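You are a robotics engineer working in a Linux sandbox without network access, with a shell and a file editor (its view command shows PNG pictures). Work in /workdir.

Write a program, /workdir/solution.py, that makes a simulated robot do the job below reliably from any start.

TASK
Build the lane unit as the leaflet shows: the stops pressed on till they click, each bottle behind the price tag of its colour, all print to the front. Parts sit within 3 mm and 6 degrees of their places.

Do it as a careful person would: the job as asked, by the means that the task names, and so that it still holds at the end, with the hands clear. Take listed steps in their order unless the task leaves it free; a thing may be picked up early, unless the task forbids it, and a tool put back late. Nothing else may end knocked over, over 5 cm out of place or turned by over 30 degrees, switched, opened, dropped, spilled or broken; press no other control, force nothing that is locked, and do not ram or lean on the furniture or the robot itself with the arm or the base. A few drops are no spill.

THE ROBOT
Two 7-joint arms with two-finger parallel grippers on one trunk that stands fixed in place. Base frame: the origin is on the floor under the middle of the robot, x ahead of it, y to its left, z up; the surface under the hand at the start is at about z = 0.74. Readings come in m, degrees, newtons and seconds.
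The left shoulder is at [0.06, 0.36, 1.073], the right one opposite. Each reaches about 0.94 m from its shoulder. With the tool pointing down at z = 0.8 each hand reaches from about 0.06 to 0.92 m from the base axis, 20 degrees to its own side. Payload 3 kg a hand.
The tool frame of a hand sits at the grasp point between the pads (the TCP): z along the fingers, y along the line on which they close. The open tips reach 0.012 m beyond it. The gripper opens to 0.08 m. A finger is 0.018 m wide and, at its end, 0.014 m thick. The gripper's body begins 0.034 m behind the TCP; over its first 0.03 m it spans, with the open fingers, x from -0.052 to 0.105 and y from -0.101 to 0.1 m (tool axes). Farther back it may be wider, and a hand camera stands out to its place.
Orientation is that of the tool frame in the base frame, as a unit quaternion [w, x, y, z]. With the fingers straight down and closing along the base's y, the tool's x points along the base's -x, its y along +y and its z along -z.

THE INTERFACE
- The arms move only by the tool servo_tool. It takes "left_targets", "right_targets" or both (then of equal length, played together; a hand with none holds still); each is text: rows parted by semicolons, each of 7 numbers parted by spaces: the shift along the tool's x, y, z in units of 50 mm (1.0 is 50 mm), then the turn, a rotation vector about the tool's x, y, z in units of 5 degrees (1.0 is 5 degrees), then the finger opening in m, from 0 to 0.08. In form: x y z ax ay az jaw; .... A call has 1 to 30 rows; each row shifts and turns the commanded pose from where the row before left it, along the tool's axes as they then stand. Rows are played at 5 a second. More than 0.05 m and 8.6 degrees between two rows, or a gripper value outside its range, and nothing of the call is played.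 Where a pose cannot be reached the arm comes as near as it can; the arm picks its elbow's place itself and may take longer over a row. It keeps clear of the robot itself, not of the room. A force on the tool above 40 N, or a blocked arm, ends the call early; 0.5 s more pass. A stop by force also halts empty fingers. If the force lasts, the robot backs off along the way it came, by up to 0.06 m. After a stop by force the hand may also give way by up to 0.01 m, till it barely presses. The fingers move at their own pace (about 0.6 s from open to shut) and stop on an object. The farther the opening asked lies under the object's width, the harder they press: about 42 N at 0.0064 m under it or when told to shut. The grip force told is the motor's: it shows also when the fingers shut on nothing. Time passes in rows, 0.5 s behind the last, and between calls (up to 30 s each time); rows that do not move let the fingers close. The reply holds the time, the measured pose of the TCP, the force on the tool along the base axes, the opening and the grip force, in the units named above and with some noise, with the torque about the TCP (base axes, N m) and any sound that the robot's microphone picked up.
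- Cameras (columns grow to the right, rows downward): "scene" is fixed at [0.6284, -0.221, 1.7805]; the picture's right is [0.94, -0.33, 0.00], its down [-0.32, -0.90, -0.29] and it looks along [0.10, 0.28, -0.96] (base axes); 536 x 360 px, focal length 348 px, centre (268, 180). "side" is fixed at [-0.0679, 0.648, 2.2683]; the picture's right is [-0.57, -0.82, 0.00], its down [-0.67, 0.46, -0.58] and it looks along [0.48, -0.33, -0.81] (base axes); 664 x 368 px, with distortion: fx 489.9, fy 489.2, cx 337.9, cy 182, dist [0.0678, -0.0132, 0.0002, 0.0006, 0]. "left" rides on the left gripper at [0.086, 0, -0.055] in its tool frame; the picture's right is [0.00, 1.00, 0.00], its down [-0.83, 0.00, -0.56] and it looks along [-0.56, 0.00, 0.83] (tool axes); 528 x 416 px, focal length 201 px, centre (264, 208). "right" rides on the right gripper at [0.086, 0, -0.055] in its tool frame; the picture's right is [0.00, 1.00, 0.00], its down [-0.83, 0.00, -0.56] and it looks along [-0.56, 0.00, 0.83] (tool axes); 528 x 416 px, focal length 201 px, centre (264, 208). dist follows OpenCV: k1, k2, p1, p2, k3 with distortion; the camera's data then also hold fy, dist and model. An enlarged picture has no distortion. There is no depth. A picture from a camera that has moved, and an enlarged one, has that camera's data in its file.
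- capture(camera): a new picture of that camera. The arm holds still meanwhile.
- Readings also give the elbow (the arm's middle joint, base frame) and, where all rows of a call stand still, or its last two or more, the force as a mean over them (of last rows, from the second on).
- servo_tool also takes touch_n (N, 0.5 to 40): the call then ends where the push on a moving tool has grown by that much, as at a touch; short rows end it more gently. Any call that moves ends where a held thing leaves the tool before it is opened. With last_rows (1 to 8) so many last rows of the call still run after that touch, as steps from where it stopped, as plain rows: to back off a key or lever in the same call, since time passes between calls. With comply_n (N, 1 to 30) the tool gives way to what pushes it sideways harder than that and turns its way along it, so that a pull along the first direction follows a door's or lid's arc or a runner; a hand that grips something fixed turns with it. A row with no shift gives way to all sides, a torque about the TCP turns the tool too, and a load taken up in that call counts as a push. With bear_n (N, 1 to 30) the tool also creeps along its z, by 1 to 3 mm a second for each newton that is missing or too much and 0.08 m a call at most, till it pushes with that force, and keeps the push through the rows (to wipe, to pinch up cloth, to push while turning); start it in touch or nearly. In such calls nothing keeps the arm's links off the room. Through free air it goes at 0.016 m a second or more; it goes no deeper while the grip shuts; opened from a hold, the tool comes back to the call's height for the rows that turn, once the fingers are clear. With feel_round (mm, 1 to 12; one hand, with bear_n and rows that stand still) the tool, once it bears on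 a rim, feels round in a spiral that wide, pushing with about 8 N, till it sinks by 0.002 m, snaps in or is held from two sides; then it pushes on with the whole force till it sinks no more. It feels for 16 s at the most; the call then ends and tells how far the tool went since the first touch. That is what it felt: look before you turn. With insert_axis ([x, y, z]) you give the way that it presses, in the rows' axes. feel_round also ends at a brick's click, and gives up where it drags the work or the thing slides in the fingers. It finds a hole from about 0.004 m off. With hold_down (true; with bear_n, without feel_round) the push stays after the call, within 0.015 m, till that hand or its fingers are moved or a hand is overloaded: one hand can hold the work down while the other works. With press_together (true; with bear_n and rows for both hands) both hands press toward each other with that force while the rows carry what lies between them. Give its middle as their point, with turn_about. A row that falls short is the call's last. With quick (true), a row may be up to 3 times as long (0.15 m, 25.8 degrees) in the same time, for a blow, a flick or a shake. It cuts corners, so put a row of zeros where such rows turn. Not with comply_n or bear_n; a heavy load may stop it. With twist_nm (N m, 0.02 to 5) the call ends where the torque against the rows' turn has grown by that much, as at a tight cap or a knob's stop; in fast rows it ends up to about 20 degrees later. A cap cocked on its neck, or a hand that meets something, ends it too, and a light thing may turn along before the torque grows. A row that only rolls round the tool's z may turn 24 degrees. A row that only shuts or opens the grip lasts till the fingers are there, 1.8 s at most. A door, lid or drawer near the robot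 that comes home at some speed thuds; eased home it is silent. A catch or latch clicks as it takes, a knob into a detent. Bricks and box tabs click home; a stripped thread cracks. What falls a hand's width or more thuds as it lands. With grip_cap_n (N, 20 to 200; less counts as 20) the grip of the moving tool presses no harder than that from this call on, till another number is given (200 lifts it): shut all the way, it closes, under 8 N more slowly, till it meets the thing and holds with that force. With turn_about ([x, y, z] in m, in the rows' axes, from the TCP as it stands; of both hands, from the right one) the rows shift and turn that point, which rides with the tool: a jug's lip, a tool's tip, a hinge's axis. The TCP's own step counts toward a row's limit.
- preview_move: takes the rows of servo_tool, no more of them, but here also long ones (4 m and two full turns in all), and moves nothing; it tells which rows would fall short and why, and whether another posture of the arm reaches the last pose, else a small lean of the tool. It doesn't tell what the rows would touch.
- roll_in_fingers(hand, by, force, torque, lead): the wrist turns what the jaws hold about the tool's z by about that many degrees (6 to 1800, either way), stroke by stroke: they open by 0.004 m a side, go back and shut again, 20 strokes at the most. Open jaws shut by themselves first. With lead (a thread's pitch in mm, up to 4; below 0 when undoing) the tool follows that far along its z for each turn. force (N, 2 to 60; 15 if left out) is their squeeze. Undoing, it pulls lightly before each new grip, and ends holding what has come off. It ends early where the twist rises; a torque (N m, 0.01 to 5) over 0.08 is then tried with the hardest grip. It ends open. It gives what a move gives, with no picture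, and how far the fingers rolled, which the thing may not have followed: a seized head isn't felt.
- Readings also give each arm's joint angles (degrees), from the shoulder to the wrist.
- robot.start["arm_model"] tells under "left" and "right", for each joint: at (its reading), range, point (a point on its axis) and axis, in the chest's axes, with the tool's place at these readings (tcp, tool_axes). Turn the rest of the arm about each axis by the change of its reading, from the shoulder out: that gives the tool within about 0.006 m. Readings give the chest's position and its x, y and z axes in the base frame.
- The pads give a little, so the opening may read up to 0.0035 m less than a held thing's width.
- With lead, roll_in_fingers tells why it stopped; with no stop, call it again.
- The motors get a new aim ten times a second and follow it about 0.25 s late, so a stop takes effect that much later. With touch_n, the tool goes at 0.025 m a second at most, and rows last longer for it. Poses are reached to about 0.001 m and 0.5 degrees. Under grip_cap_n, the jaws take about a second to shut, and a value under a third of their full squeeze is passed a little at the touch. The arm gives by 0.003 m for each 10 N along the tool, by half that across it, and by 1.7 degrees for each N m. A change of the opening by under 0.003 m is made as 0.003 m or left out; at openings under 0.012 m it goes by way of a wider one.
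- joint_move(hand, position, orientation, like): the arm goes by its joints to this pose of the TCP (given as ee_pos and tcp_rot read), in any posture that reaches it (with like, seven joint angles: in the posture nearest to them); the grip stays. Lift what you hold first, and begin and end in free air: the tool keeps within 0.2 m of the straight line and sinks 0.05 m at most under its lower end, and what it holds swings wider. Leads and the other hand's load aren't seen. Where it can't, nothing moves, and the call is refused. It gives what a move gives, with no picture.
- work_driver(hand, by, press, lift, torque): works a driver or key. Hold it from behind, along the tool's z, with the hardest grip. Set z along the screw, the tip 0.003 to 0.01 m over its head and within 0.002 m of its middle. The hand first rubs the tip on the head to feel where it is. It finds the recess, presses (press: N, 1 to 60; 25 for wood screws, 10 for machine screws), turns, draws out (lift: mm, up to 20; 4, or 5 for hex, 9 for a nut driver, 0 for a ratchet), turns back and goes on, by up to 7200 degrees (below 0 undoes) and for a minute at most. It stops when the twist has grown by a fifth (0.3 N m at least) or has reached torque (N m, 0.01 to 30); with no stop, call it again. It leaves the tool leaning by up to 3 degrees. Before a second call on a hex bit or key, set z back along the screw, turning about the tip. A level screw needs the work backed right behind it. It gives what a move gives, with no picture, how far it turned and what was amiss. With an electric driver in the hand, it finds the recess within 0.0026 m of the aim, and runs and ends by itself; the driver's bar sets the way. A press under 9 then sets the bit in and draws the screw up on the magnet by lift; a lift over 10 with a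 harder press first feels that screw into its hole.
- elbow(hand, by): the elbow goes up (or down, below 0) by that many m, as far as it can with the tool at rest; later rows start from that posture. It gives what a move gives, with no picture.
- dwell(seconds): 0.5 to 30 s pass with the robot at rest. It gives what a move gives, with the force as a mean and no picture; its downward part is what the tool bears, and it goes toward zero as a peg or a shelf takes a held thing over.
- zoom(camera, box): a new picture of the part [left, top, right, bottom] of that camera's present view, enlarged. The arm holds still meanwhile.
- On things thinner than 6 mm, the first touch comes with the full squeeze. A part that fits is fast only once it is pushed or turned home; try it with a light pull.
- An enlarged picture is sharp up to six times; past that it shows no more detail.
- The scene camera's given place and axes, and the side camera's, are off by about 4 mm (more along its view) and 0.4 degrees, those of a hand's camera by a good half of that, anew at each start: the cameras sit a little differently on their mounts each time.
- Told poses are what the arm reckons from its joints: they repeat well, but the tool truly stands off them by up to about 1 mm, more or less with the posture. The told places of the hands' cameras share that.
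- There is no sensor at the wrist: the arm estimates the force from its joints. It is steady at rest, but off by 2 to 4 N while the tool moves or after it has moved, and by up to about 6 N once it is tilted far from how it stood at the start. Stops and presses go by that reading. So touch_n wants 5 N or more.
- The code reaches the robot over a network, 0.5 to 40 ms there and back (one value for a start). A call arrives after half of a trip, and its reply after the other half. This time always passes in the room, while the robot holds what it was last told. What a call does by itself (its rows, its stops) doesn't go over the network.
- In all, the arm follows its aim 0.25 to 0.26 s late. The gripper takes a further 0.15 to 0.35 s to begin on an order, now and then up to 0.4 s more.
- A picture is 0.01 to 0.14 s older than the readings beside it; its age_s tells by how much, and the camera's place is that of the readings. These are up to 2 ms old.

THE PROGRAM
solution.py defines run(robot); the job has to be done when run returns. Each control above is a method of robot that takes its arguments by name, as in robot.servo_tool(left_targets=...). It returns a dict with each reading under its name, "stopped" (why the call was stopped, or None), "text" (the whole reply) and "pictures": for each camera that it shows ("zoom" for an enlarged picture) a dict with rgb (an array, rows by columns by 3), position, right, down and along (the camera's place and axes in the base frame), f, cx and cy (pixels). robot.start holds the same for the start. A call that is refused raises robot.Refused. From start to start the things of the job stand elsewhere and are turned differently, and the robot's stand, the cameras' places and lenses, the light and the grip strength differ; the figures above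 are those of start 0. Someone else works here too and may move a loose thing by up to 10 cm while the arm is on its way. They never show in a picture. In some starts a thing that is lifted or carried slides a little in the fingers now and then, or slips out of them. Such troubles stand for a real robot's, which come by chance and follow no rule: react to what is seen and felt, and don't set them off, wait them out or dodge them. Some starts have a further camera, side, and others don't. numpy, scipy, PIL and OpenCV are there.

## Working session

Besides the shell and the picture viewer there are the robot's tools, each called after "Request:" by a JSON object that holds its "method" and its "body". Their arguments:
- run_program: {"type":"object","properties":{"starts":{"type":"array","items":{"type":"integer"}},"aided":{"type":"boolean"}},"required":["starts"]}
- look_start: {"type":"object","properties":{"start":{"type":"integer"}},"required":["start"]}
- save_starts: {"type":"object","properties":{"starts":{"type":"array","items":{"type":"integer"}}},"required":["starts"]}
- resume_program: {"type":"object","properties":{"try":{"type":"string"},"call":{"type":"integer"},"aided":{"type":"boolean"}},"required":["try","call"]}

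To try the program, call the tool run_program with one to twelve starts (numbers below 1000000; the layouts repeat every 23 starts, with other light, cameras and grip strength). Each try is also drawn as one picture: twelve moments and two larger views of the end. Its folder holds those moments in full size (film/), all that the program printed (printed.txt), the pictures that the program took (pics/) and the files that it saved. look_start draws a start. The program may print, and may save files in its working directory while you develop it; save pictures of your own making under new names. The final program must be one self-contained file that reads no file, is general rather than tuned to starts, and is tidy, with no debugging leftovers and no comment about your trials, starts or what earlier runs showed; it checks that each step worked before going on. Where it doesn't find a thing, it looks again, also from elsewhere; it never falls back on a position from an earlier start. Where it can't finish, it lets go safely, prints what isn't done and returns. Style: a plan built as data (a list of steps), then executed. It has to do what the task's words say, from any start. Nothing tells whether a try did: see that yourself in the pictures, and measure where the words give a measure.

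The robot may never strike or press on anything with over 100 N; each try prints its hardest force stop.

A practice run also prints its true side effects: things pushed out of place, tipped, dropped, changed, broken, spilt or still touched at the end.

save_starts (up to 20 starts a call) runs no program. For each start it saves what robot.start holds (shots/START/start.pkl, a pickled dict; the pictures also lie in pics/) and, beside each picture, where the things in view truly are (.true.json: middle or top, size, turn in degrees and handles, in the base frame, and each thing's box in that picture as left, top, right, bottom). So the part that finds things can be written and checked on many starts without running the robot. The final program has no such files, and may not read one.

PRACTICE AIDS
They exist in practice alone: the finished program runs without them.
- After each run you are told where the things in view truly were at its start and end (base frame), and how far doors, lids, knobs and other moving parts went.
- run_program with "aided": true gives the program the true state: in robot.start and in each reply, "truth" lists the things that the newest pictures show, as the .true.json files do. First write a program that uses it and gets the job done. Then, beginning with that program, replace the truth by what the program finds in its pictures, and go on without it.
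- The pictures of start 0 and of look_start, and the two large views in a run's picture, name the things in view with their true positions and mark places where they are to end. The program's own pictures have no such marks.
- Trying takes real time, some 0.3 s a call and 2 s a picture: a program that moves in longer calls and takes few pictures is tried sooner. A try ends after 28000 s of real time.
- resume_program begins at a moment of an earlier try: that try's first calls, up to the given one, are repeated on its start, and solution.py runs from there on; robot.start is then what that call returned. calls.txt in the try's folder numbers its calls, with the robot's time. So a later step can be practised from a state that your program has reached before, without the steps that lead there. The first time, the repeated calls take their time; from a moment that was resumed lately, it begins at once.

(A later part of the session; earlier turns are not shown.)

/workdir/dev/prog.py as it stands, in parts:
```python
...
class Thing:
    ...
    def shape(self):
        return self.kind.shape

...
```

```bash
cd /workdir; cat src/g_cell.py
```

```text
# ---------------------------------------------------------------- handling

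SIDES = ((10, 170), (50, 200), (-15, 300), (80, 120), (20, 420))      # azimuths and distances from the middle


def around(point, reach):
    return point + reach * np.vstack([np.eye(3), -np.eye(3)]) * [1, 1, 0.4]


@dataclass
class Entry:
    """How a held part stands to its place on the base."""
    arm: Arm
    base: Thing
    seat: np.ndarray
    slant: np.ndarray = field(default_factory=lambda: np.eye(4))

    def tip(self, degrees, inset):
        """Makes a long part go in with the corner on the hand's side first, this far from the end of its slot."""
        side = np.sign(inv(self.arm.grip)[1, 3] + 10 * self.arm.side)
        corner = side * self.arm.load.shape.high[1] * Y
        self.slant = shift(-side * inset * Y) @ turn_about(corner, -side * degrees * X)

    def tool(self, height):
        return raised(self.base.pose @ self.seat, height) @ self.slant @ inv(self.arm.grip)

    def offsets(self):
        corners = self.arm.load.shape.corners
        return apply(inv(self.base.pose @ self.seat) @ self.arm.load.pose - self.slant, corners[corners[:, 2] < 1])

    def height(self):
        return self.offsets()[:, 2].max()

    def stray(self):
        return np.abs(self.offsets()[:, :2]).max()


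class Cell:
    """Both arms at work on the scene."""

    def __init__(self, robot):
        self.arms = left, right = Arm(robot, "left"), Arm(robot, "right")
        left.other, right.other = right, left
        self.scene = Scene()
        self.planner = Planner(self.scene, self.arms)
        self.seen = set()        # the parts that have had a close look since the fingers last reached for one

    def park(self, arm):
        """Moves a hand aside, by its joints if they are wound or allow no straight way."""
        try:
            if not arm.at(arm.aside):
                arm.follow(self.planner.way(arm, arm.aside))
            if not arm.wound:
                return
        except Blocked:
            arm.feel(self.planner.aloft(arm, arm.pose, max(arm.pose[2, 3], arm.aside[2, 3])), 15)
        if arm.pose[2, 3] > TABLE + 220:
            arm.swing(arm.aside)

    def go(self, arm, goal):
        """Moves a hand over everything on the table; if need be, the other one makes way and its own arm unwinds."""
        hindrances = [arm.other] * (not arm.other.load)
        hindrances.insert(0 if arm.wound else 1, arm)
        while not arm.at(goal):
            try:
                return arm.follow(self.planner.way(arm, goal))
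            except Blocked:
                if not hindrances:
                    raise
                self.park(hindrances.pop(0))

    def go_to_work(self, arm, goal):
        """The same, with room left in the joints for the moves that follow."""
        if not arm.wound:
            self.go(arm, goal)
        if arm.wound:
            self.park(arm)
            self.go(arm, goal)

    def look_from(self, arm, pose, points=None):
        """A list with the picture from there; empty if the hand cannot get there."""
        try:
            self.go(arm, pose)
        except Blocked:
            return []
        return [arm.look(points)]

    def overview(self, arm):
        """Calibrates an arm's camera over the table and takes its first picture."""
        arm.jaw = 80
        home = shift(680, arm.side * 235, TABLE + 310) @ DOWN
        for lean in (0, 20, -15):
            arm.follow([raised(arm.pose, max(0, home[2, 3] - arm.pose[2, 3])), home @ turn(Y, lean)])
            arm.set_jaw(80)
            if arm.calibrate():
                break
        picture = arm.look()
        spots = grid(200, 10) + [770, home[1, 3], TABLE]
        arm.table_tone = np.median(tones(picture.sample(picture.rgb, spots[picture.shows(spots)])), axis=0)
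        picture.table_tone = arm.table_tone
        self.scene.find_top(picture)
        return picture

    def wide_views(self, azimuth, across):
        """A picture from each free hand, of its own side of the table."""
        return [picture for arm in self.arms if not arm.load for picture in self.look_from(
            arm, viewing(np.array([760, arm.side * across, TABLE]), -arm.side * azimuth, 50, 400))]

    def close_views(self, target, reach, azimuths=(-50, 50, 0)):
        """Pictures of one place from several sides."""
        lookouts = filter(None, (self.planner.lookout(target, azimuth) for azimuth in azimuths))
        return [picture for arm, pose in lookouts for picture in self.look_from(arm, pose, around(target, reach))]

    def survey(self):
        pictures = [self.overview(arm) for arm in self.arms] + self.wide_views(55, 230)
        self.find_base(pictures)
        self.scene.find_leaflet(pictures)
        self.look_for(self.scene.parts, pictures)
        self.scene.note_racks()

    def look_for(self, things, pictures=(), least=0.0):
        """Finds these things in the pictures at hand, or else in new ones from other sides."""
        pictures = list(pictures)
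        for side in (None, *SIDES):
            if side:
                pictures = pictures[-2:] + self.wide_views(*side)
            for thing in things:
                if pictures and (thing.pose is None or not thing.faced and thing.was is None):
                    if self.scene.find(thing, pictures) < least:
                        thing.pose = None
            if all(thing.pose is not None and (thing.faced or thing.was is not None) for thing in things):
                return

    def find_base(self, pictures=()):
        self.scene.base.lose()
        self.look_for([self.scene.base], pictures, 0.4)
        if self.scene.base.pose is None:
            raise Trouble("the base is nowhere to be seen")

    def find_again(self, thing, place):
        """Looks for a lost part where it was and then all over the table, till a close look bears it out."""
        scene, pictures = self.scene, []
        hints = near_places(place) if thing.was is not None and distance(thing.was, place) < 120 else []
        for count, side in enumerate(SIDES if thing.was is None else (None, *SIDES)):
            if side is None:
                pictures = self.close_views(np.append(thing.was[:2, 3], TABLE + 20), 170)
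            else:
                pictures = pictures[-2:] + self.wide_views(*side)
            share = scene.find(thing, pictures, hints) if pictures else 0.0
            if share and (side or share < 0.65 or not (thing.resting and thing.faced)):
                close = self.close_views(thing.middle, thing.shape.extent + 30, (20, -70, 70))
                share = scene.find(thing, close, hints) if close else share
            if share > 0.5 - 0.025 * count:
                return self.seen.add(thing)
            thing.pose = None
        raise Trouble("the part is nowhere to be seen")

    def goal(self, kind, seat):
        return Stand(self.scene.base.pose @ seat, (20, 12) if kind is BOARD else (8, 5))

    def watch(self, move, tool):
        target = self.scene.base.pose[:3, 3] * 0.4 + move.end.pose[:3, 3] * 0.6 + 25 * Z
        return self.planner.post(move.arm.other, target, tool, move.grasp.width + 8)

    def reach_for(self, thing, move):
        """Brings a hand over a part and looks; gives the move made to fit, or None if the part is not as expected."""
        scene, arm, tool, before = self.scene, move.arm, move.start.tool(move.grasp.pose), thing.pose
        post = self.watch(move, move.end.pose @ move.grasp.pose) if move.final else arm.other.aside
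        self.go(arm.other, post if arm.side * (tool - post)[1, 3] > 280 else arm.other.aside)
        arm.jaw = move.start.rooms[move.grasp][1]
        above = shift(45 * approach(tool)) @ tool
        above = self.planner.aloft(arm, above, max(above[2, 3], TABLE + 130))
        back = shift(-70 * tool[:3, 2] * [1, 1, 0]) @ above
        if tool[2, 2] < -0.8 or arm.strain(back) == np.inf or gap(hand_shape(arm.jaw), back, scene.obstacles()) < 15:
            back = above
        self.go_to_work(arm, back)
        near = [part for part in scene.known(thing) if part.loose and distance(part.pose, before) < 200] + [thing]
        near, pictures = [part for part in near if part not in self.seen], [arm.look()]
        self.seen.update(near)
        for part in near:
            (scene.check if part is thing else scene.glance)(part, pictures)
        if any(part.pose is None for part in near):
            return None
        if distance(thing.pose, before) > 10 or angle(thing.pose, before) > 15:
            return None
        self.go(arm, above)
        ends = [None if move.passed else move.end]
        fitted = next(self.planner.moves(thing, ends, self.planner.source(thing)["starts"], [arm], [move.grasp]), None)
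        return fitted and replace(move, start=fitted.start)

    def close_on(self, arm, thing, grasp, tool, side):
        """Comes to a grasp from this side and shuts the fingers; backs off if they do not hold the part."""
        before, opening, arm.clicked = shift(45 * side) @ tool, arm.jaw, False
        arm.follow([before], 15)
        arm.settle(before, 1.5)
        met = arm.feel(tool @ shift(0, 0, 3 * grasp.shallow), 7)
        if not met or grasp.shallow and distance(arm.pose, tool) < 4:
            if not grasp.shallow:
                arm.settle(tool, 0.7, tries=3)
            arm.set_jaw(0)
            if max(grasp.width - 4, 2) < arm.opening < grasp.width + 2.5:
                arm.load, arm.grip, arm.width = thing, inv(grasp.pose), grasp.width
                return
            arm.set_jaw(opening)
        arm.follow([before], 15)
        raise Blocked("the fingers do not get hold of the part")

    def take(self, thing, move, seat):
        """Grasps a part and lifts it; a stop that has fallen onto its post is pressed on there."""
        arm, tool = move.arm, move.start.tool(move.grasp.pose)
        arm.jaw = opening = move.start.rooms[move.grasp][1]
        self.close_on(arm, thing, move.grasp, tool, approach(tool))
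        if thing.kind is STOP and move.final and distance(thing.pose, move.end.pose) < 4:
            if self.press_on(arm, Entry(arm, self.scene.base, seat)):
                thing.seat = seat
                return self.let_go(move)
        thing.sunk = 0.0
        lifted = raised(arm.pose, 20 + max(thing.kind.rack, 0 if thing.resting else thing.kind.rim, -arm.height))
        if arm.feel(lifted, 18) and arm.feel(lifted, 12):
            arm.release(opening)
            thing.lose()
            raise Blocked("the part is stuck")

    def balance(self, arm, board, opening):
        """The board stands free only if it is let go quite upright, so the fingers right it till it stays."""
        seat, place = board.seat, arm.pose
        for _ in range(8):
            arm.release(arm.width + 3)
            arm.rest(2)
            arm.set_jaw(opening)
            arm.rest()
            pictures, freedoms = self.look_at_base(arm, board)
            if not freedoms or self.scene.sits(board, pictures) or board.pose is None:
                return
            fault, back = inv(self.scene.base.pose @ seat) @ board.pose, self.scene.base.pose[:3, 0]
            board.seat = seat
            if np.abs(fault[:3, 3]).max() > 3 or angle(fault, np.eye(4)) > 5:
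                return
            place = shift(-0.7 * np.sign(fault[0, 2]) * back) @ place
            arm.settle(place, 0.2, lambda: abs((arm.pose - place)[:3, 3] @ back), gain=1.0)
            arm.set_jaw(0)
        arm.set_jaw(opening)

    def let_go(self, move):
        arm, opening = move.arm, move.end.rooms[move.grasp][1]
        if arm.load.kind is BOARD and move.final:
            self.balance(arm, arm.load, opening)
        else:
            arm.release(opening)
        clear = shift(25 * approach(arm.pose)) @ arm.pose
        arm.follow([clear, self.planner.aloft(arm, clear, arm.pose[2, 3] + 70)], 15)

    def set_down(self, thing, move):
        arm, tool = move.arm, move.end.pose @ move.grasp.pose
        self.go(arm, raised(tool, 30))
        arm.feel(raised(tool, -5), 7)
        self.let_go(move)
        thing.pose = laid_flat(thing.shape, thing.pose)

    def drag(self, thing, move):
        """Bears on a part with the finger tips and draws it along; it has to be looked for afterwards."""
        arm, tool = move.arm, move.start.tool(move.grasp.pose)
        arm.jaw, others = 0, self.scene.obstacles(thing)
        arm.follow([raised(tool, 15)], 15)
        if arm.feel(raised(tool, -20), 6):
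            legs = round(distance(move.start.pose, move.end.pose) / 15)
            leg = shift((move.end.pose - move.start.pose)[:3, 3] / legs)
            for _ in range(legs):
                rows = np.vstack([np.zeros((2, 6)), arm.rows([arm.pose, leg @ arm.pose], 5)])
                if (gap(hand_shape(0), leg @ arm.pose, others) < 1.5
                        or arm.play(rows, bear_n=6, insert_axis=list(-arm.pose[2, :3]))):
                    break
        thing.pose = shift(0.7 * (arm.pose - tool)[:3, 3] * [1, 1, 0]) @ thing.pose
        thing.lose()
        arm.follow([self.planner.aloft(arm, arm.pose, arm.pose[2, 3] + 70)], 15)

    def hand_over(self, thing, move):
        giver, taker, grasp = move.arm, move.arm.other, move.passed
        self.go(giver, move.end.pose @ move.grasp.pose)
        taker.jaw = grasp.width + 14
        self.go_to_work(taker, thing.pose @ grasp.pose @ shift(0, 0, -90))
        giver.rest()
        self.scene.in_hand(thing, [arm.look(around(thing.middle, thing.shape.extent + 20)) for arm in (giver, taker)])
        giver.grip, tool = inv(giver.pose) @ thing.pose, thing.pose @ grasp.pose
        if angle(tool, taker.pose) < 30 and hands_part(thing.kind, Grasp(inv(giver.grip), giver.width), grasp, 3):
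            self.close_on(taker, thing, grasp, tool, -tool[:3, 2])
            giver.release(giver.width + 14)
            giver.follow([giver.pose @ shift(0, 0, -90)], 15)
            self.go(giver, giver.aside)

    def look_at_base(self, arm, thing):
        """A picture from each hand of a part at the base, and the freedoms of the base and the cameras in them."""
        under = np.vstack([thing.corners * [1, 1, 0] + [dx, dy, TABLE] for dx, dy in product((-55, 55), repeat=2)])
        pictures = [arm.look(np.vstack([thing.corners, under])),
                    arm.other.look(np.vstack([thing.corners, self.scene.base.corners]))]
        if arm.load:
            thing.pose = arm.pose @ arm.grip
        return pictures, self.scene.register(pictures)

    def measure(self, arm):
        """Finds how the held part and the base stand to each other; tells whether the base is still there."""
        arm.rest()
        pictures, freedoms = self.look_at_base(arm, arm.load)
        if freedoms:
            self.scene.in_hand(arm.load, pictures, freedoms)
            arm.grip = inv(arm.pose) @ arm.load.pose
        return bool(freedoms)

    def build_in(self, thing, move, seat):
        """Lines a held part up with its place and lowers it home; leaves off if the grasp no longer suits."""
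        arm, rim, entry = move.arm, thing.kind.rim, Entry(move.arm, self.scene.base, seat)
        post = self.watch(move, entry.tool(0))
        for attempt in range(5):
            if thing.kind is BOARD:
                entry.tip(6, 4)
            if not attempt:
                self.go_to_work(arm, entry.tool(rim + 35))
                self.go(arm.other, post)
                if arm.feel(entry.tool(rim + 10), 8):
                    arm.follow([raised(arm.pose, 8)])
            if not self.measure(arm):
                arm.follow([self.planner.aloft(arm, arm.pose, arm.pose[2, 3] + 90)], 15)
                return self.find_base()
            if distance(inv(arm.grip), move.grasp.pose) > 5 or angle(inv(arm.grip), move.grasp.pose) > 5:
                return arm.follow([raised(arm.pose, 20)], 15)
            near = entry.stray() < 2.5
            arm.follow([entry.tool(max(entry.height(), rim + 6))], 15)
            if arm.feel(entry.tool(rim + 3), 8) or not near:
                continue
            arm.settle(entry.tool(rim + 3), 0.3, entry.stray, 8)
            if self.lower(arm, entry):
                thing.seat = seat
                return self.let_go(move)
            arm.feel(raised(arm.pose, rim + 10 - entry.offsets()[:, 2].min()), 18)
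        raise Blocked("the part does not go into its place")

    def lower(self, arm, entry):
        """Lowers a part that is lined up, and presses a stop on; tells whether it went home."""
        kind = arm.load.kind
        arm.feel(entry.tool(-5), 6)
        smooth = entry.height() < 2.5
        if entry.height() > 5:
            arm.play(np.zeros((5, 6)), bear_n=8, feel_round=3, insert_axis=list(-arm.pose[2, :3]))
            arm.follow([entry.tool(entry.height())], 15)
            arm.feel(entry.tool(-5), 6)
        if kind is BOARD:
            return entry.height() < 5 and self.level(arm, entry)
        if kind is STOP:
            return self.press_on(arm, entry)
        return smooth or entry.height() < 6 and self.measure(arm) and entry.height() < 2.5

    @staticmethod
    def press_on(arm, entry):
        """Presses a stop on till it clicks; one that stays silent is fast only if it bears a light pull."""
        for force in (26, 33):
            if entry.height() < 7 and not arm.clicked:
                arm.press(force)
        pressed = arm.pose
        if arm.clicked or entry.height() > 4 or not arm.feel(raised(pressed, 8), 8):
            return arm.clicked
        arm.follow([pressed], 15)
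        return True

    def level(self, arm, entry):
        """Draws the board's first corner to the end of the slot and lets the other one down after it."""
        for degrees, inset, height in ((2.6, -1, 10), (0, -1, 9), (0, 0, -5)):
            entry.tip(degrees, inset)
            if arm.feel(entry.tool(height), 7) and height > 0:
                return False
        if entry.height() > 5 or not self.measure(arm) or entry.height() > 2.5:
            return False
        arm.settle(entry.tool(entry.height()), 0.8, tries=3)
        return True

    def confirm(self, arm, thing):
        """Looks whether a part that was just let go sits in its place; a stop has shown that by its click."""
        if thing.kind is not STOP:
            pictures, freedoms = self.look_at_base(arm, thing)
            if freedoms and not self.scene.sits(thing, pictures):
                raise Trouble("the part does not sit in its place")

    def install(self, thing, seat):
        """Brings a part to its place on the base, by as many grasps as that takes."""
        for _ in range(10):
            for other in self.scene.parts:
                if other is not thing and other.pose is None and other.was is not None:
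                    with suppress(Trouble):
                        self.find_again(other, self.scene.base.pose @ seat)
            if thing.pose is None:
                self.find_again(thing, self.scene.base.pose @ seat)
            goal = self.goal(thing.kind, seat)
            move = self.planner.route(thing, goal)
            if thing.kind is not STOP and not any(arm.load for arm in self.arms):
                if in_place(thing, goal.pose, 3.5 if move and move.final else 6):
                    thing.seat = seat
                    return
            if move is None:
                if not any(arm.load for arm in self.arms):
                    thing.lose()
                raise Trouble("no grasp suits the part")
            try:
                self.carry_out(thing, move, seat)
            except Blocked:
                self.planner.spurned.append((thing, move.arm, move.grasp))
                raise
            if thing.seat is not None:
                return self.confirm(move.arm, thing)
        raise Trouble("the part cannot be brought to its place")

    def carry_out(self, thing, move, seat):
        if move.start:
            move = self.reach_for(thing, move)
            if move is None:
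                return
            self.seen.clear()
            if not move.grasp.width:
                return self.drag(thing, move)
            self.take(thing, move, seat)
        if thing.seat is not None:
            return
        if move.final:
            self.build_in(thing, move, seat)
        elif move.passed:
            self.hand_over(thing, move)
        else:
            self.set_down(thing, move)

    def inspect(self):
        """Looks the unit over from both sides; parts that are out of place become loose again."""
        scene = self.scene
        pictures = self.close_views(scene.base.middle + 65 * Z, 190, (-45, 45))
        if pictures and scene.register(pictures):
            for part in scene.parts:
                if part.seat is not None and part.kind is not STOP:
                    scene.sits(part, pictures)

    def back_off(self, put_down):
        """Lifts the hands clear after a trouble and, if asked, puts a held part on the table."""
        for arm in self.arms:
            if arm.pose[2, 3] < TABLE + 110:
                arm.feel(self.planner.aloft(arm, arm.pose, arm.pose[2, 3] + 60 - min(arm.height, 0)), 15)
            move = put_down and arm.load and self.planner.anywhere(arm.load, self.planner.source(arm.load))
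            if move:
                self.set_down(arm.load, move)

    def withdraw(self):
        for arm in self.arms:
            self.go(arm, arm.aside)
```

```bash
cd /workdir; cat src/h_steps.py; cat dev/hooks.py dev/drops.py
```

```text
# ---------------------------------------------------------------- the job

@dataclass(eq=False)
class Step:
    stage: int               # the leaflet's picture; steps of one stage may come in any order
    name: str
    kind: Kind
    colour: str
    seat: np.ndarray         # the part's pose on the base
    price: float = 0.0       # a higher one lets other steps of the stage go first


def make_plan():
    lanes = list(zip(LANES, LANES.values(), ("green", "yellow", "orange")))
    return [*(Step(2, f"{lane} stop", STOP, "black", shift(8.6, y, FLOOR)) for lane, y, _ in lanes),
            *(Step(3, f"{slot} divider", DIVIDER, "white", shift(13.2, y, FLOOR)) for slot, y in SLOTS.items()),
            *(Step(4, f"{colour} tag", TAG, colour, shift(-67, y, FLOOR), 10 * (y == 0)) for _, y, colour in lanes),
            Step(5, "front fence", FENCE, "pale blue", shift(-41, 0, FLOOR)),
            *(Step(6, f"{colour} bottle", BOTTLE, colour, shift(-21, y, FLOOR), 10 * (y == 0))
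              for _, y, colour in lanes),
            Step(7, "back board", BOARD, "teal", shift(67.5, 0, FLOOR))]


def undone(cell, plan):
    return [step for step in plan if not any(part.seat is step.seat for part in cell.scene.parts)]


def next_up(cell, steps, failures):
    """Of the steps of the earliest stage, the one to do now, with the part for it. Strayed parts go first."""
    options = []
    for step, part in product(steps, [arm.load for arm in cell.arms if arm.load] or cell.scene.parts):
        if step.stage == steps[0].stage and (part.kind, part.colour) == (step.kind, step.colour) and part.seat is None:
            goal = cell.goal(step.kind, step.seat)
            move = part.pose is not None and cell.planner.direct(part, goal)
            price = (move.price if move else 200) + step.price
            if part.was is not None:
                price += min(distance(part.was, goal.pose), 120) - 1000
            options.append((price + 100 * failures[step] + 400 * failures[part], step, part))
    return min(options, key=lambda option: option[0])[1:]


def execute(cell, plan):
    """Works through the plan till a last look finds every part in its place, or a step keeps failing."""
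    failures = Counter()
    for _ in range(3):
        while steps := undone(cell, plan):
            if cell.scene.base.pose is None:
                cell.find_base()
            step, part = next_up(cell, steps, failures)
            try:
                cell.install(part, step.seat)
            except Trouble as trouble:
                print(f"{step.name}: {trouble}")
                failures.update([step, part])
                if failures[step] > 7:
                    return
                with suppress(Trouble):
                    cell.back_off(put_down=failures[step] % 2 == 0 and part.kind is not BOARD)
        cell.inspect()
        if not undone(cell, plan):
            return


def run(robot):
    cell, plan = Cell(robot), make_plan()
    for action in (lambda: (cell.survey(), execute(cell, plan)), lambda: cell.back_off(put_down=True), cell.withdraw):
        try:
            action()
        except (Trouble, robot.Refused) as trouble:
            print(trouble)
    left = [step.name for step in undone(cell, plan)]
    print(f"Not done: {', '.join(left)}." if left else "The lane unit is built.")


# ================= dev hooks
import time as _time, traceback as _tb, pickle as _pk
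_LOG=[None]; _T0=_time.time(); _N=[0]; _CELL=[None]
_NAMES={BASE:'base',STOP:'stop',DIVIDER:'divider',TAG:'tag',FENCE:'fence',BOARD:'board',BOTTLE:'bottle',LEAFLET:'leaflet'}
def log(*a):
    if _LOG[0] is None: _LOG[0]=open('log.txt','w')
    print(f'[{_N[0]}]',*a,file=_LOG[0],flush=True)
def _f(v,n=1): return '('+' '.join(f'{x:.{n}f}' for x in np.ravel(v))+')'
def _p(T): return 'None' if T is None else _f(T[:3,3])+_f(rotvec(T))
class _Robot:
    def __init__(s,r): s._r=r; s.start=r.start; s.Refused=r.Refused; s.truth={}
    def __getattr__(s,n):
        def f(**k):
            _N[0]+=1
            r=getattr(s._r,n)(**k)
            if 'truth' in r: s.truth=r['truth']
            if n=='servo_tool':
                h='left' if 'left_targets' in k else 'right'
                ex=[l for l in r['text'].split('\n') if l and not l.split(':')[0].endswith(('ee_pos','tcp_rot','force','torque','opening','angles','elbow','position','axes','time',"tool's z of"))]
                opt={a:b for a,b in k.items() if not a.endswith('targets') and a!='insert_axis'}
                log('   ',h[0],f"t={r['time']}",k[h+'_targets'].count(';')+1,opt or '',_f(np.array(r[h+'_ee_pos'])*1000),'F',_f(r[h+'_ft_force']),'op',round(r[h+'_opening']*1000,1),'j',_f(r[h+'_joint angles'][:3],0),' | '.join(x.split('; the commanded')[0].replace('the force on the tool changed by as much as was asked','TOUCH') for x in ex))
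            if n=='joint_move': log('joint_move',k['hand'],_f(r[k['hand']+'_joint angles'],0),r['stopped'])
            if n=='preview_move' and 'fall short' in r['text']: log('preview',r['text'][:170])
            return r
        return f
def _draw(p,things):
    im=np.clip(255*(p.rgb/255)**0.75,0,255).astype(np.uint8); im=cv2.resize(im,None,fx=1.5,fy=1.5,interpolation=cv2.INTER_CUBIC)
    for t in things:
        P,n,T,sp=outline(p,t,t.pose,[o for o in things if o is not t])
        for q,d,l in zip(P,T,sp):
            u=p.pixels(np.array([q-d*l*.2,q+d*l*.2]))*1.5-.5
            cv2.line(im,tuple((u[0]*16).astype(int)),tuple((u[1]*16).astype(int)),(255,0,255),1,cv2.LINE_AA,4)
    return im[::-1,::-1]
def _save(tag,pics):
    ims=[_draw(p,_CELL[0].scene.known()) for p in pics]
    cv2.imwrite(f'o{_N[0]:03d}_{tag}.jpg',np.ascontiguousarray(np.hstack(ims)[...,::-1]),[1,88])
def _wrap(cls,name,after=None,before=None):
    o=getattr(cls,name)
    def f(self,*a,**k):
        c=before(self,*a,**k) if before else None
        r=o(self,*a,**k)
        if after: after(self,r,c,*a,**k)
        return r
    setattr(cls,name,f)
def _nm(t): return _NAMES[t.kind]+'/'+t.colour
def _scene(S):
    al=[S.base,S.leaflet]+S.parts
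    return dict(things=[(t.pose,t.seat,t.sunk,t.faced,t.was) for t in al],top=S.top,racks={al.index(t):r.pose for t,r in S.racks.items()})
def _snap(S,pics):
    return _scene(S)|dict(pics=[dict(n=p.n,pose=p.pose,tool=p.tool,tone=p.table_tone,hands=p.hs) for p in pics])
def _dump(tag,S,pics,thing=None):
    d=_snap(S,pics); d['thing']=None if thing is None else ([S.base,S.leaflet]+S.parts).index(thing)
    _pk.dump(d,open(f's{_N[0]:03d}_{tag}.pkl','wb'))
def _lk(s,r,c,*a): r.n=_N[0]; r.hs=[(round(x.opening),x.pose) for x in (s,s.other)]
_wrap(Arm,'look',_lk)
_wrap(Arm,'calibrate',lambda s,r,c:log('calib',s.name,r,_p(inv(MOUNT)@s.mount)))
_wrap(Cell,'__init__',lambda s,r,c,*a:_CELL.__setitem__(0,s))
def _sup(S,t,pics):
    if t.pose is None: return 'LOST'
    m,l=support(pics,t,S.known(t)); a,b=edge_support(pics,t,S.known(t)); return f'sup {m/max(l,1):.2f} e {a/max(b,1):.2f} len {l/t.shape.extent:.1f}'
def _tru(t):
    tr=_CELL[0].arms[0].robot.truth
    c=[x for x in (tr.get('things',[]) if isinstance(tr,dict) else tr) if _NAMES[t.kind] in x['name']]
    if not c or t.pose is None: return ''
    x=min(c,key=lambda x:np.linalg.norm(np.array(x['centre'])*1000-t.middle))
    return f"TRUTH d{_f(t.middle-np.array(x['centre'])*1000)} yaw {x.get('yaw')} tilt {x.get('tilt')}"
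def _fi(s,r,c,t,p,h=()):
    log('find',_nm(t),_sup(s,t,p),_p(t.pose),'' if t.faced else 'UNFACED','' if t.pose is None or t.resting else 'ODD',f'{_time.time()-c:.0f}s',_tru(t) if t.was is not None else '')
    if t.was is not None and p: _save('find',p)
_wrap(Scene,"find",_fi,lambda s,t,p,h=():(_dump('find',s,p,t),_time.time())[1])
_wrap(Scene,'find_leaflet',lambda s,r,c,p:log('leaflet',_p(s.leaflet.pose)))
_wrap(Cell,'look_for',lambda s,r,c,t,p=(),l=0:_save('survey',p) if len(t)>3 and p else None)
_wrap(Scene,'check',lambda s,r,c,t,p:(log('check',_nm(t),_sup(s,t,p),'moved',_p(None if t.pose is None else inv(c)@t.pose),_tru(t)),_save('check',p)),lambda s,t,p:(_dump('check',s,p,t),t.pose)[1])
_wrap(Scene,'glance',lambda s,r,c,t,p:t.pose is None and (log('glance LOST',_nm(t)),_save('glance',p)),lambda s,t,p:_dump('glance'+str(s.parts.index(t)),s,p,t))
_wrap(Scene,'register',lambda s,r,c,p:log('register',bool(r),_sup(s,s.base,p),_p(s.base.pose),[_f(f.change,2) for f in (r or [])[1:]][1:],_tru(s.base)),lambda s,p:_dump('reg',s,p,next((a.load for a in _CELL[0].arms if a.load),None)))
_wrap(Scene,'in_hand',lambda s,r,c,t,p,f=():(log('in_hand',_nm(t),_sup(s,t,p),'slid',_p(inv(p[0].tool)@t.pose@inv(c)@p[0].tool),'on base',_p(inv(s.base.pose)@t.pose),'' if t.faced else 'UNFACED'),_save('hand',p)),lambda s,t,p,f=():(f or _dump('hand',s,p,t),t.pose)[1])
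_wrap(Scene,'sits',lambda s,r,c,t,p:(log('sits',_nm(t),r,c,'->',_sup(s,t,p) if not r else '',_p(None if t.pose is None else inv(s.base.pose)@t.pose),_tru(t)),r or _save('sits',p)),lambda s,t,p:(_dump('sits'+str(s.parts.index(t)),s,p,t),s.known(),_sup(s,t,p))[2])
def _ds(m):
    if m is None: return 'NONE'
    g=m.grasp.pose; q=lambda S:'-' if S is None else f"lean{np.degrees(np.arccos(min(1,-S.tool(g)[2,2]))):.0f} r{m.arm.stretch(S.tool(g)):.0f} q{_f(m.arm.wrist_angles(S.tool(g)),0)}"+(f' askew{S.askew}' if S.askew else '')
    return f"{m.arm.name} {m.price:.0f} {_f(g[:3,3],0)} w{m.grasp.width} {q(m.start)} -> {q(m.end)} "+('final' if m.final else f'PASS {_f(m.passed.pose[:3,3],0)} w{m.passed.width}' if m.passed else 'via' if m.grasp.width else 'DRAG '+_f((m.end.pose-m.start.pose)[:2,3],0))
_wrap(Planner,'route',lambda s,r,c,t,g:log('ROUTE',_nm(t),_ds(r),f'{_time.time()-c:.0f}s'),lambda *a:_time.time())
_wrap(Arm,'swing',lambda s,r,c,g:log('SWING',s.name,c,_f(s.joints,0)),lambda s,g:_f(s.joints,0)+_p(s.pose))
def _fl(s,r,c,*a,**k):
    S=_CELL[0].scene
    if s.load and S.base.pose is not None: log('  felt',r,'part on base',_p(inv(S.base.pose)@s.load.pose),'from',c)
_wrap(Arm,'feel',_fl,lambda s,*a,**k:_p(inv(_CELL[0].scene.base.pose)@s.load.pose) if s.load and _CELL[0].scene.base.pose is not None else None)
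_PLAN=[None]
def _state():
    c=_CELL[0]; S=c.scene; al=[S.base,S.leaflet]+S.parts; st=c.arms[0].robot.start
    st={k:st[k] for k in ('arm_model','chest position')}|dict(pictures={a.name:{k:(v if k!='rgb' else np.shape(v)) for k,v in st['pictures'][a.name].items()} for a in c.arms})
    return _scene(S)|dict(start=st,n=_N[0],
      arms=[dict(mount=a.mount,told_mount=a.told_mount,table_tone=a.table_tone,jaw=a.jaw,grip=a.grip,width=a.width,load=a.load and al.index(a.load)) for a in c.arms])
def _restore(c,plan,d):
    S=c.scene; al=[S.base,S.leaflet]+S.parts; S.top=np.array([d['top'].min(0),d['top'].max(0)],float)
    S.racks={al[k]:Thing(al[k].kind.holder,'table',T) for k,T in d['racks'].items()}
    for t,v in zip(al,d['things']):
        t.pose,t.seat,t.sunk,t.faced,t.was=v
        if t.seat is not None: t.seat=next(s.seat for s in plan if np.allclose(s.seat,t.seat))
    for a,v in zip(c.arms,d['arms']):
        a.__dict__.update(v); a.load=a.load and al[a.load]
    _N[0]=d['n']
_mp=make_plan
def make_plan():
    _PLAN[0]=_mp(); return _PLAN[0]
_do=Cell.install
def _install(cell,thing,seat):
    _pk.dump(_state(),open(f'state{_N[0]:03d}.pkl','wb'))
    log('=====',next(s.name for s in _PLAN[0] if s.seat is seat),f'{_time.time()-_T0:.0f}s')
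    try: return _do(cell,thing,seat)
    except Trouble as e:
        log('TROUBLE',e); raise
Cell.install=_install
_STATE=None
_sv=Cell.survey
def _survey(s):
    if _STATE is None: return _sv(s)
    _restore(s,_PLAN[0],_STATE)
Cell.survey=_survey
_run=run
def run(robot):
    r=_Robot(robot)
    if _STATE:
        r.start=dict(r.start)|_STATE['start']
        for v in r.start['pictures'].values(): v['rgb']=np.zeros(v['rgb'],np.uint8)
    try: _run(r)
    except Exception:
        log(_tb.format_exc()); print(_tb.format_exc()[-700:])
    log('END',f'{_time.time()-_T0:.0f}s')

# ---- practice only: let parts go at random moments of the carry
_RNG=[None]; _DROPPED=set(); _ARMED=[None]; _RATE={None:0.6}
def _tk(s,r,c,thing,move,seat):
    if _RNG[0] is None: _RNG[0]=np.random.default_rng(int(abs(thing.pose[0,3])*1000))
    _ARMED[0]=None
    if thing not in _DROPPED and _RNG[0].random()<_RATE.get(thing.kind,_RATE[None]):
        _DROPPED.add(thing); _ARMED[0]=_RNG[0].choice([0,_RNG[0].random(),_RNG[0].random(),_RNG[0].random(),1])
_wrap(Cell,'take',_tk)
_fo=Arm.follow
def _follow(s,path,step=40.0):
    if s.load and _ARMED[0] is not None:
        rows=s.rows([s.pose,*path],step)[:26]; k=int(_ARMED[0]*len(rows)); _ARMED[0]=None
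        rows=np.vstack([np.zeros((2,6)),rows,np.zeros((3,6))]); key=s.name+'_targets'
        a=s.targets(rows[:k+1])[key]; s.jaw=s.width+6; b=s.targets(rows[k+1:k+4])[key]
        t=s.load; s.load=None; s.call(s.robot.servo_tool,**{key:a+';'+b}); t.pose=s.pose@s.grip
        log('DROPPED',_nm(t),_p(t.pose)); t.lose(); raise Trouble('dropped on purpose')
    return _fo(s,path,step)
Arm.follow=_follow
_SKIP=Counter(); _un=undone
def undone(cell,plan): return [s for s in _un(cell,plan) if _SKIP[id(s.seat)]<5 or any(a.load and a.load.kind is s.kind for a in cell.arms) and _SKIP[id(s.seat)]<7]
_in2=Cell.install
def _install2(cell,thing,seat):
    try: return _in2(cell,thing,seat)
    except Trouble:
        _SKIP[id(seat)]+=1
        if _SKIP[id(seat)]==5:
            log('TROUBLE GIVEN UP',_nm(thing),_p(thing.pose)); thing.was=None
            with suppress(Trouble): cell.back_off(True)
        raise
Cell.install=_install2
```

```bash
cd /workdir; grep -n "fence" runs/029_start6/log.txt | cut -c1-230 | tail -32; echo; grep -n "fence" runs/029_start15/log.txt | cut -c1-230 | tail -22; echo;  grep -n "fence" runs/029_start1/log.txt | cut -c1-230 | tail -14
```

```text
12:[14] find fence/pale blue sup 0.83 e 0.87 len 8.2 (800.8 228.9 746.0)(0.0 -0.0 0.3)   16s 
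558:[578] ===== front fence 1153s
559:[578] ROUTE fence/pale blue left 55 (0 79 31) w4 lean50 r677 q(-51 76 61) -> lean50 r461 q(-111 38 28) via 3s
562:[583] check fence/pale blue sup 0.92 e 0.98 len 4.5 moved (1.4 -2.6 -0.0)(0.0 -0.0 -0.2) 
564:[585] ROUTE fence/pale blue left 60 (0 79 31) w4 lean55 r684 q(-55 80 61) -> lean55 r460 q(-115 43 25) via 2s
576:[599] DROPPED fence/pale blue (620.0 -0.3 785.7)(-0.2 0.1 19.8)
579:[600] ===== front fence 1184s
584:[611] find fence/pale blue sup 0.74 e 0.73 len 13.4 (593.8 69.5 742.0)(13.7 -89.2 13.7)   5s 
585:[611] ROUTE fence/pale blue left 91 (12 75 18) w36 lean0 r468 q(0 33 -48) -> lean64 r486 q(-70 73 -57) PASS (0 0 34) w4 1s
595:[627] in_hand fence/pale blue sup 0.95 e 0.95 len 6.1 slid (-1.9 0.1 -0.5)(-0.1 0.1 -0.5) on base (-103.9 150.3 121.9)(13.3 -25.3 75.8) 
605:[637] ROUTE fence/pale blue right 10 (-0 0 34) w4 - -> lean20 r626 q(25 50 95) final 0s
611:[645] in_hand fence/pale blue sup 0.98 e 0.96 len 4.4 slid (0.7 -0.1 1.9)(-0.2 0.0 -0.2) on base (-40.3 1.4 32.4)(0.1 -0.4 0.1) 
620:[652] sits fence/pale blue True sup 0.91 e 0.84 len 5.8 ->  (-41.3 -0.3 13.6)(-0.0 0.2 0.0) 
871:[932] sits fence/pale blue False sup 0.31 e 0.28 len 3.1 -> sup 0.94 e 0.92 len 4.6 (-41.4 -0.3 14.2)(-0.2 4.8 0.1) 
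905:[965] ===== front fence 1728s
906:[965] ROUTE fence/pale blue NONE 3s
912:[973] sits fence/pale blue False sup 0.29 e 0.26 len 3.1 -> sup 0.93 e 0.92 len 4.6 (-41.5 -0.2 14.3)(-0.1 5.0 0.1) 
923:[973] ===== front fence 1748s
924:[973] ROUTE fence/pale blue NONE 2s
931:[983] sits fence/pale blue False sup 0.33 e 0.31 len 3.1 -> sup 0.93 e 0.91 len 4.7 (-41.4 -0.3 13.8)(-0.2 5.0 0.1) 

12:[14] find fence/pale blue sup 0.88 e 0.92 len 7.3 (801.9 280.1 746.0)(0.0 -0.0 0.1)   15s 
665:[741] ===== front fence 1404s
666:[741] ROUTE fence/pale blue left 54 (0 79 31) w4 lean50 r687 q(-49 81 61) -> lean50 r516 q(-77 49 43) via 3s
672:[749] check fence/pale blue sup 0.89 e 0.95 len 4.5 moved (0.4 -0.5 0.0)(-0.0 -0.0 -0.3) 
681:[758] DROPPED fence/pale blue (802.4 280.6 832.8)(0.2 -0.0 -0.3)
683:[758] ===== front fence 1429s
687:[767] find fence/pale blue sup 0.94 e 0.97 len 7.7 (802.7 279.5 745.7)(-0.1 -0.5 0.4)   5s 
688:[767] ROUTE fence/pale blue left 54 (0 79 31) w4 lean50 r686 q(-50 80 61) -> lean50 r516 q(-77 49 43) via 2s
702:[782] ROUTE fence/pale blue right 10 (0 0 34) w4 lean5 r577 q(6 45 -63) -> lean5 r665 q(5 60 -65) final 1s
705:[787] check fence/pale blue sup 0.93 e 0.93 len 4.8 moved (-1.3 1.5 -0.0)(-0.0 0.0 -0.1) 
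720:[803] in_hand fence/pale blue sup 0.98 e 0.96 len 4.5 slid (0.0 0.1 -1.0)(0.1 0.1 0.1) on base (-40.4 0.6 35.4)(-0.0 -0.2 -0.3) 
737:[818] sits fence/pale blue True sup 0.95 e 0.93 len 6.2 ->  (-41.3 -0.3 14.0)(-0.0 0.5 0.1) 
958:[1067] sits fence/pale blue True sup 0.91 e 0.88 len 4.8 ->  (-41.1 -0.4 13.6)(0.1 0.4 0.2) 
1035:[1155] sits fence/pale blue False sup 0.14 e 0.20 len 5.0 -> sup 0.96 e 0.97 len 4.9 (-40.4 -0.4 14.1)(0.2 -6.0 0.1) 
1046:[1155] ===== front fence 2001s
1047:[1155] ROUTE fence/pale blue NONE 3s
1049:[1155] ===== front fence 2004s
1055:[1168] find fence/pale blue sup 0.92 e 0.90 len 7.3 (724.3 -0.3 753.9)(0.0 -5.6 0.1)  ODD 4s 
1061:[1181] find fence/pale blue sup 0.94 e 0.91 len 7.6 (724.3 -0.7 753.8)(-0.2 -5.7 -0.1)  ODD 8s 
1062:[1181] ROUTE fence/pale blue right 70 (-1 24 51) w0 lean50 r629 q(-65 52 -67) -> lean50 r564 q(-69 52 -54) DRAG (-90 0) 3s
1069:[1191] sits fence/pale blue False sup 0.15 e 0.22 len 5.0 -> sup 0.96 e 0.97 len 4.8 (-40.4 -0.4 14.1)(0.2 -6.0 0.1) 

12:[14] find fence/pale blue sup 0.88 e 0.91 len 6.8 (801.4 281.1 746.0)(0.0 -0.0 0.4)   14s 
853:[1054] ===== front fence 1972s
854:[1054] ROUTE fence/pale blue left 53 (0 79 31) w4 lean50 r686 q(-49 81 61) -> lean50 r516 q(-77 49 43) via 3s
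860:[1062] check fence/pale blue sup 0.65 e 0.60 len 4.3 moved (-0.0 0.0 0.0)(0.0 0.0 0.0) 
875:[1076] ROUTE fence/pale blue left 10 (0 0 34) w4 lean5 r577 q(-6 45 -63) -> lean5 r663 q(-5 60 -66) final 1s
880:[1082] check fence/pale blue sup 0.94 e 0.96 len 4.7 moved (-0.7 0.8 0.0)(0.0 0.0 0.1) 
893:[1096] in_hand fence/pale blue sup 0.98 e 0.97 len 4.3 slid (0.4 -0.1 -1.3)(-0.4 0.0 -0.1) on base (-41.0 0.8 35.9)(-0.1 -0.4 -0.1) 
904:[1105] sits fence/pale blue True sup 0.95 e 0.94 len 6.4 ->  (-40.9 0.2 13.8)(0.1 0.0 0.0) 
1493:[1949] sits fence/pale blue False sup 0.22 e 0.27 len 5.0 -> sup 0.79 e 0.77 len 4.7 (-40.9 -0.3 14.8)(-0.7 -4.6 -0.2) 
1527:[1988] ===== front fence 3280s
1528:[1988] ROUTE fence/pale blue NONE 2s
1561:[2023] sits fence/pale blue True sup 0.45 e 0.35 len 5.0 ->  (-40.1 -0.3 13.2)(-1.5 -2.8 0.1) 
1624:[2076] sits fence/pale blue False sup 0.16 e 0.18 len 5.0 -> sup 0.96 e 0.97 len 4.8 (-41.0 0.3 16.2)(0.3 -5.3 0.0) 
```

```bash
cd /workdir; grep -v "^\[[0-9]*\]     " runs/029_start1/log.txt | awk -F'[][]' '$2>=1215 && $2<=1640' | cut -c1-190 | head -90
```

```text
[1215]   felt True part on base (-20.0 -55.0 14.3)(0.2 -0.4 -0.3) from (-21.2 -55.8 77.1)(0.0 0.1 0.1)
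[1219] register True sup 0.64 e 0.60 len 11.4 (763.9 0.0 739.7)(0.0 0.0 -0.7) ['(-0.62 -0.90 0.82 -0.08 -0.09 0.10)'] 
[1219] sits bottle/orange True sup 0.28 e 0.20 len 9.0 ->  (-20.3 -55.2 14.3)(-0.0 0.0 -0.6) 
[1219] ===== yellow bottle 2192s
[1219] ROUTE bottle/yellow right 11 (0 0 90) w26 lean10 r692 q(10 73 -97) -> lean10 r669 q(10 63 -68) final 0s
[1224] check bottle/yellow sup 0.71 e 0.62 len 4.1 moved (0.5 0.7 -0.0)(0.0 -0.0 -0.8) 
[1232]   felt False part on base (76.0 -319.1 20.2)(0.0 0.1 3.6) from (76.4 -319.0 0.4)(-0.0 -0.0 3.8)
[1234] DROPPED bottle/yellow (797.9 -14.2 834.8)(-0.1 -0.1 -0.4)
[1234] TROUBLE dropped on purpose
[1234] ===== yellow bottle 2209s
[1247] find bottle/yellow LOST None UNFACED  3s 
[1253] find bottle/yellow LOST None UNFACED  3s 
[1259] find bottle/yellow LOST None UNFACED  3s 
[1265] find bottle/yellow LOST None UNFACED  3s 
[1271] find bottle/yellow sup 0.56 e 0.49 len 8.0 (812.6 -56.9 761.9)(-12.8 -35.3 -4.8)  ODD 3s 
[1282] find bottle/yellow sup 0.49 e 0.60 len 8.9 (815.6 -58.3 761.4)(-10.9 -37.2 -12.5)  ODD 3s 
[1282] ROUTE bottle/yellow right 279 (24 -7 112) w0 lean25 r613 q(-8 32 16) -> lean25 r634 q(-6 35 13) DRAG (28 -10) 2s
[1305] find bottle/yellow LOST None UNFACED  2s 
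[1311] find bottle/yellow LOST None UNFACED  3s 
[1317] find bottle/yellow LOST None UNFACED  3s 
[1323] find bottle/yellow LOST None UNFACED  3s 
[1329] find bottle/yellow LOST None UNFACED  3s 
[1335] find bottle/yellow LOST None UNFACED  3s 
[1335] TROUBLE the part is nowhere to be seen
[1335] ===== yellow bottle 2342s
[1346] find bottle/yellow sup 0.47 e 0.48 len 8.3 (814.2 -58.6 760.9)(-14.4 -35.5 -4.9) UNFACED ODD 3s 
[1357] find bottle/yellow sup 0.50 e 0.48 len 9.3 (814.8 -58.4 761.2)(-13.7 -36.0 -6.4)  ODD 3s 
[1357] ROUTE bottle/yellow right 287 (9 10 113) w0 lean25 r619 q(16 34 -32) -> lean25 r632 q(16 36 -34) DRAG (23 -19) 1s
[1380] find bottle/yellow LOST None UNFACED  2s 
[1386] find bottle/yellow LOST None UNFACED  3s 
[1392] find bottle/yellow LOST None UNFACED  3s 
[1398] find bottle/yellow LOST None UNFACED  3s 
[1404] find bottle/yellow LOST None UNFACED  3s 
[1410] find bottle/yellow LOST None UNFACED  3s 
[1410] TROUBLE the part is nowhere to be seen
[1410] ===== yellow bottle 2444s
[1421] find bottle/yellow LOST None UNFACED  2s 
[1427] find bottle/yellow LOST None UNFACED  3s 
[1433] find bottle/yellow LOST None UNFACED  3s 
[1439] find bottle/yellow sup 0.57 e 0.58 len 8.4 (813.5 -60.4 761.9)(-8.8 -36.2 -2.1)  ODD 3s 
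[1445] joint_move right (-3 2 -6 122 0 56 -10) None
[1445] SWING right (69 14 -82 122 17 57 -21)(598.9 -450.1 1029.2)(0.2 180.0 0.2) (-3 2 -6 122 0 56 -10)
[1451] find bottle/yellow sup 0.49 e 0.58 len 9.3 (816.3 -58.9 761.1)(-6.1 -37.0 -5.9)  ODD 2s 
[1451] ROUTE bottle/yellow right 281 (24 -8 112) w0 lean25 r613 q(-19 35 39) -> lean25 r640 q(-16 39 35) DRAG (30 0) 1s
[1474] find bottle/yellow LOST None UNFACED  2s 
[1480] find bottle/yellow LOST None UNFACED  3s 
[1486] find bottle/yellow LOST None UNFACED  3s 
[1492] find bottle/yellow LOST None UNFACED  3s 
[1498] find bottle/yellow sup 0.57 e 0.52 len 9.4 (813.6 -59.6 761.8)(-8.1 -36.2 -4.2)  ODD 3s 
[1509] find bottle/yellow sup 0.48 e 0.49 len 9.9 (815.1 -59.1 760.6)(-7.8 -36.0 -3.9)  ODD 2s 
[1509] ROUTE bottle/yellow right 295 (13 9 112) w0 lean25 r610 q(5 30 -9) -> lean25 r638 q(5 34 -10) DRAG (30 0) 1s
[1532] find bottle/yellow sup 0.56 e 0.47 len 6.0 (812.0 -56.0 757.6)(2.1 -33.4 -5.4)  ODD 3s 
[1543] find bottle/yellow sup 0.50 e 0.61 len 9.5 (816.5 -58.9 760.2)(0.7 -36.9 -6.7)  ODD 3s 
[1549] find bottle/yellow sup 0.56 e 0.50 len 6.7 (810.9 -51.7 757.2)(5.3 -32.6 -5.8)  ODD 3s 
[1560] find bottle/yellow LOST None UNFACED  2s 
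[1566] find bottle/yellow LOST None UNFACED  3s 
[1572] find bottle/yellow LOST None UNFACED  3s 
[1578] find bottle/yellow LOST None UNFACED  3s 
[1584] find bottle/yellow LOST None UNFACED  3s 
[1584] TROUBLE the part is nowhere to be seen
[1584] ===== yellow bottle 2676s
[1595] find bottle/yellow LOST None UNFACED  2s 
[1601] find bottle/yellow LOST None UNFACED  3s 
[1607] find bottle/yellow sup 0.57 e 0.55 len 8.6 (813.7 -60.0 761.3)(-2.0 -36.3 -1.3)  ODD 3s 
[1618] find bottle/yellow sup 0.49 e 0.60 len 9.5 (816.4 -59.3 760.4)(0.5 -36.9 -6.8)  ODD 3s 
[1618] ROUTE bottle/yellow right 38 (0 0 90) w38 lean3 r668 q(1 64 29) -> lean35 r601 q(29 78 44) via 2s
[1630]   felt False part on base (53.2 -58.4 100.8)(0.6 -37.0 -6.0) from (53.2 -58.7 20.7)(0.7 -36.9 -6.1)
[1633]   felt True part on base (-142.4 -81.2 -0.1)(-0.1 -0.1 -39.4) from (-143.8 -81.8 30.1)(-0.1 0.0 -39.4)
[1635] ROUTE bottle/yellow right 2 (0 0 90) w26 lean10 r510 q(7 35 -30) -> lean10 r669 q(10 63 -68) final 0s
[1638] check bottle/yellow sup 0.56 e 0.53 len 4.1 moved (1.0 0.4 -0.0)(0.0 -0.0 -1.2) 
```

```bash
cd /workdir; ls runs/029_start1/o12[4-9]*; ls runs/029_start1/*.png runs/029_start1/*.jpg | grep -v "/o[0-9]" | head; python3 -c "
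import cv2,numpy as np
a=cv2.imread('runs/029_start1/o1247_find.jpg'); b=cv2.imread('runs/029_start1/o1282_find.jpg')
print(a.shape,b.shape)
w=min(a.shape[1],b.shape[1]); m=np.vstack([a[:,:w],b[:,:w]]); cv2.imwrite('/tmp/m.png',cv2.resize(m,None,fx=0.7,fy=0.7,interpolation=cv2.INTER_AREA))"
```

```text
runs/029_start1/o1247_find.jpg
runs/029_start1/o124_check.jpg
runs/029_start1/o1253_find.jpg
runs/029_start1/o1259_find.jpg
runs/029_start1/o1265_find.jpg
runs/029_start1/o1271_find.jpg
runs/029_start1/o1282_find.jpg
runs/029_start1/film.png
(624, 2376, 3) (624, 2376, 3)
```

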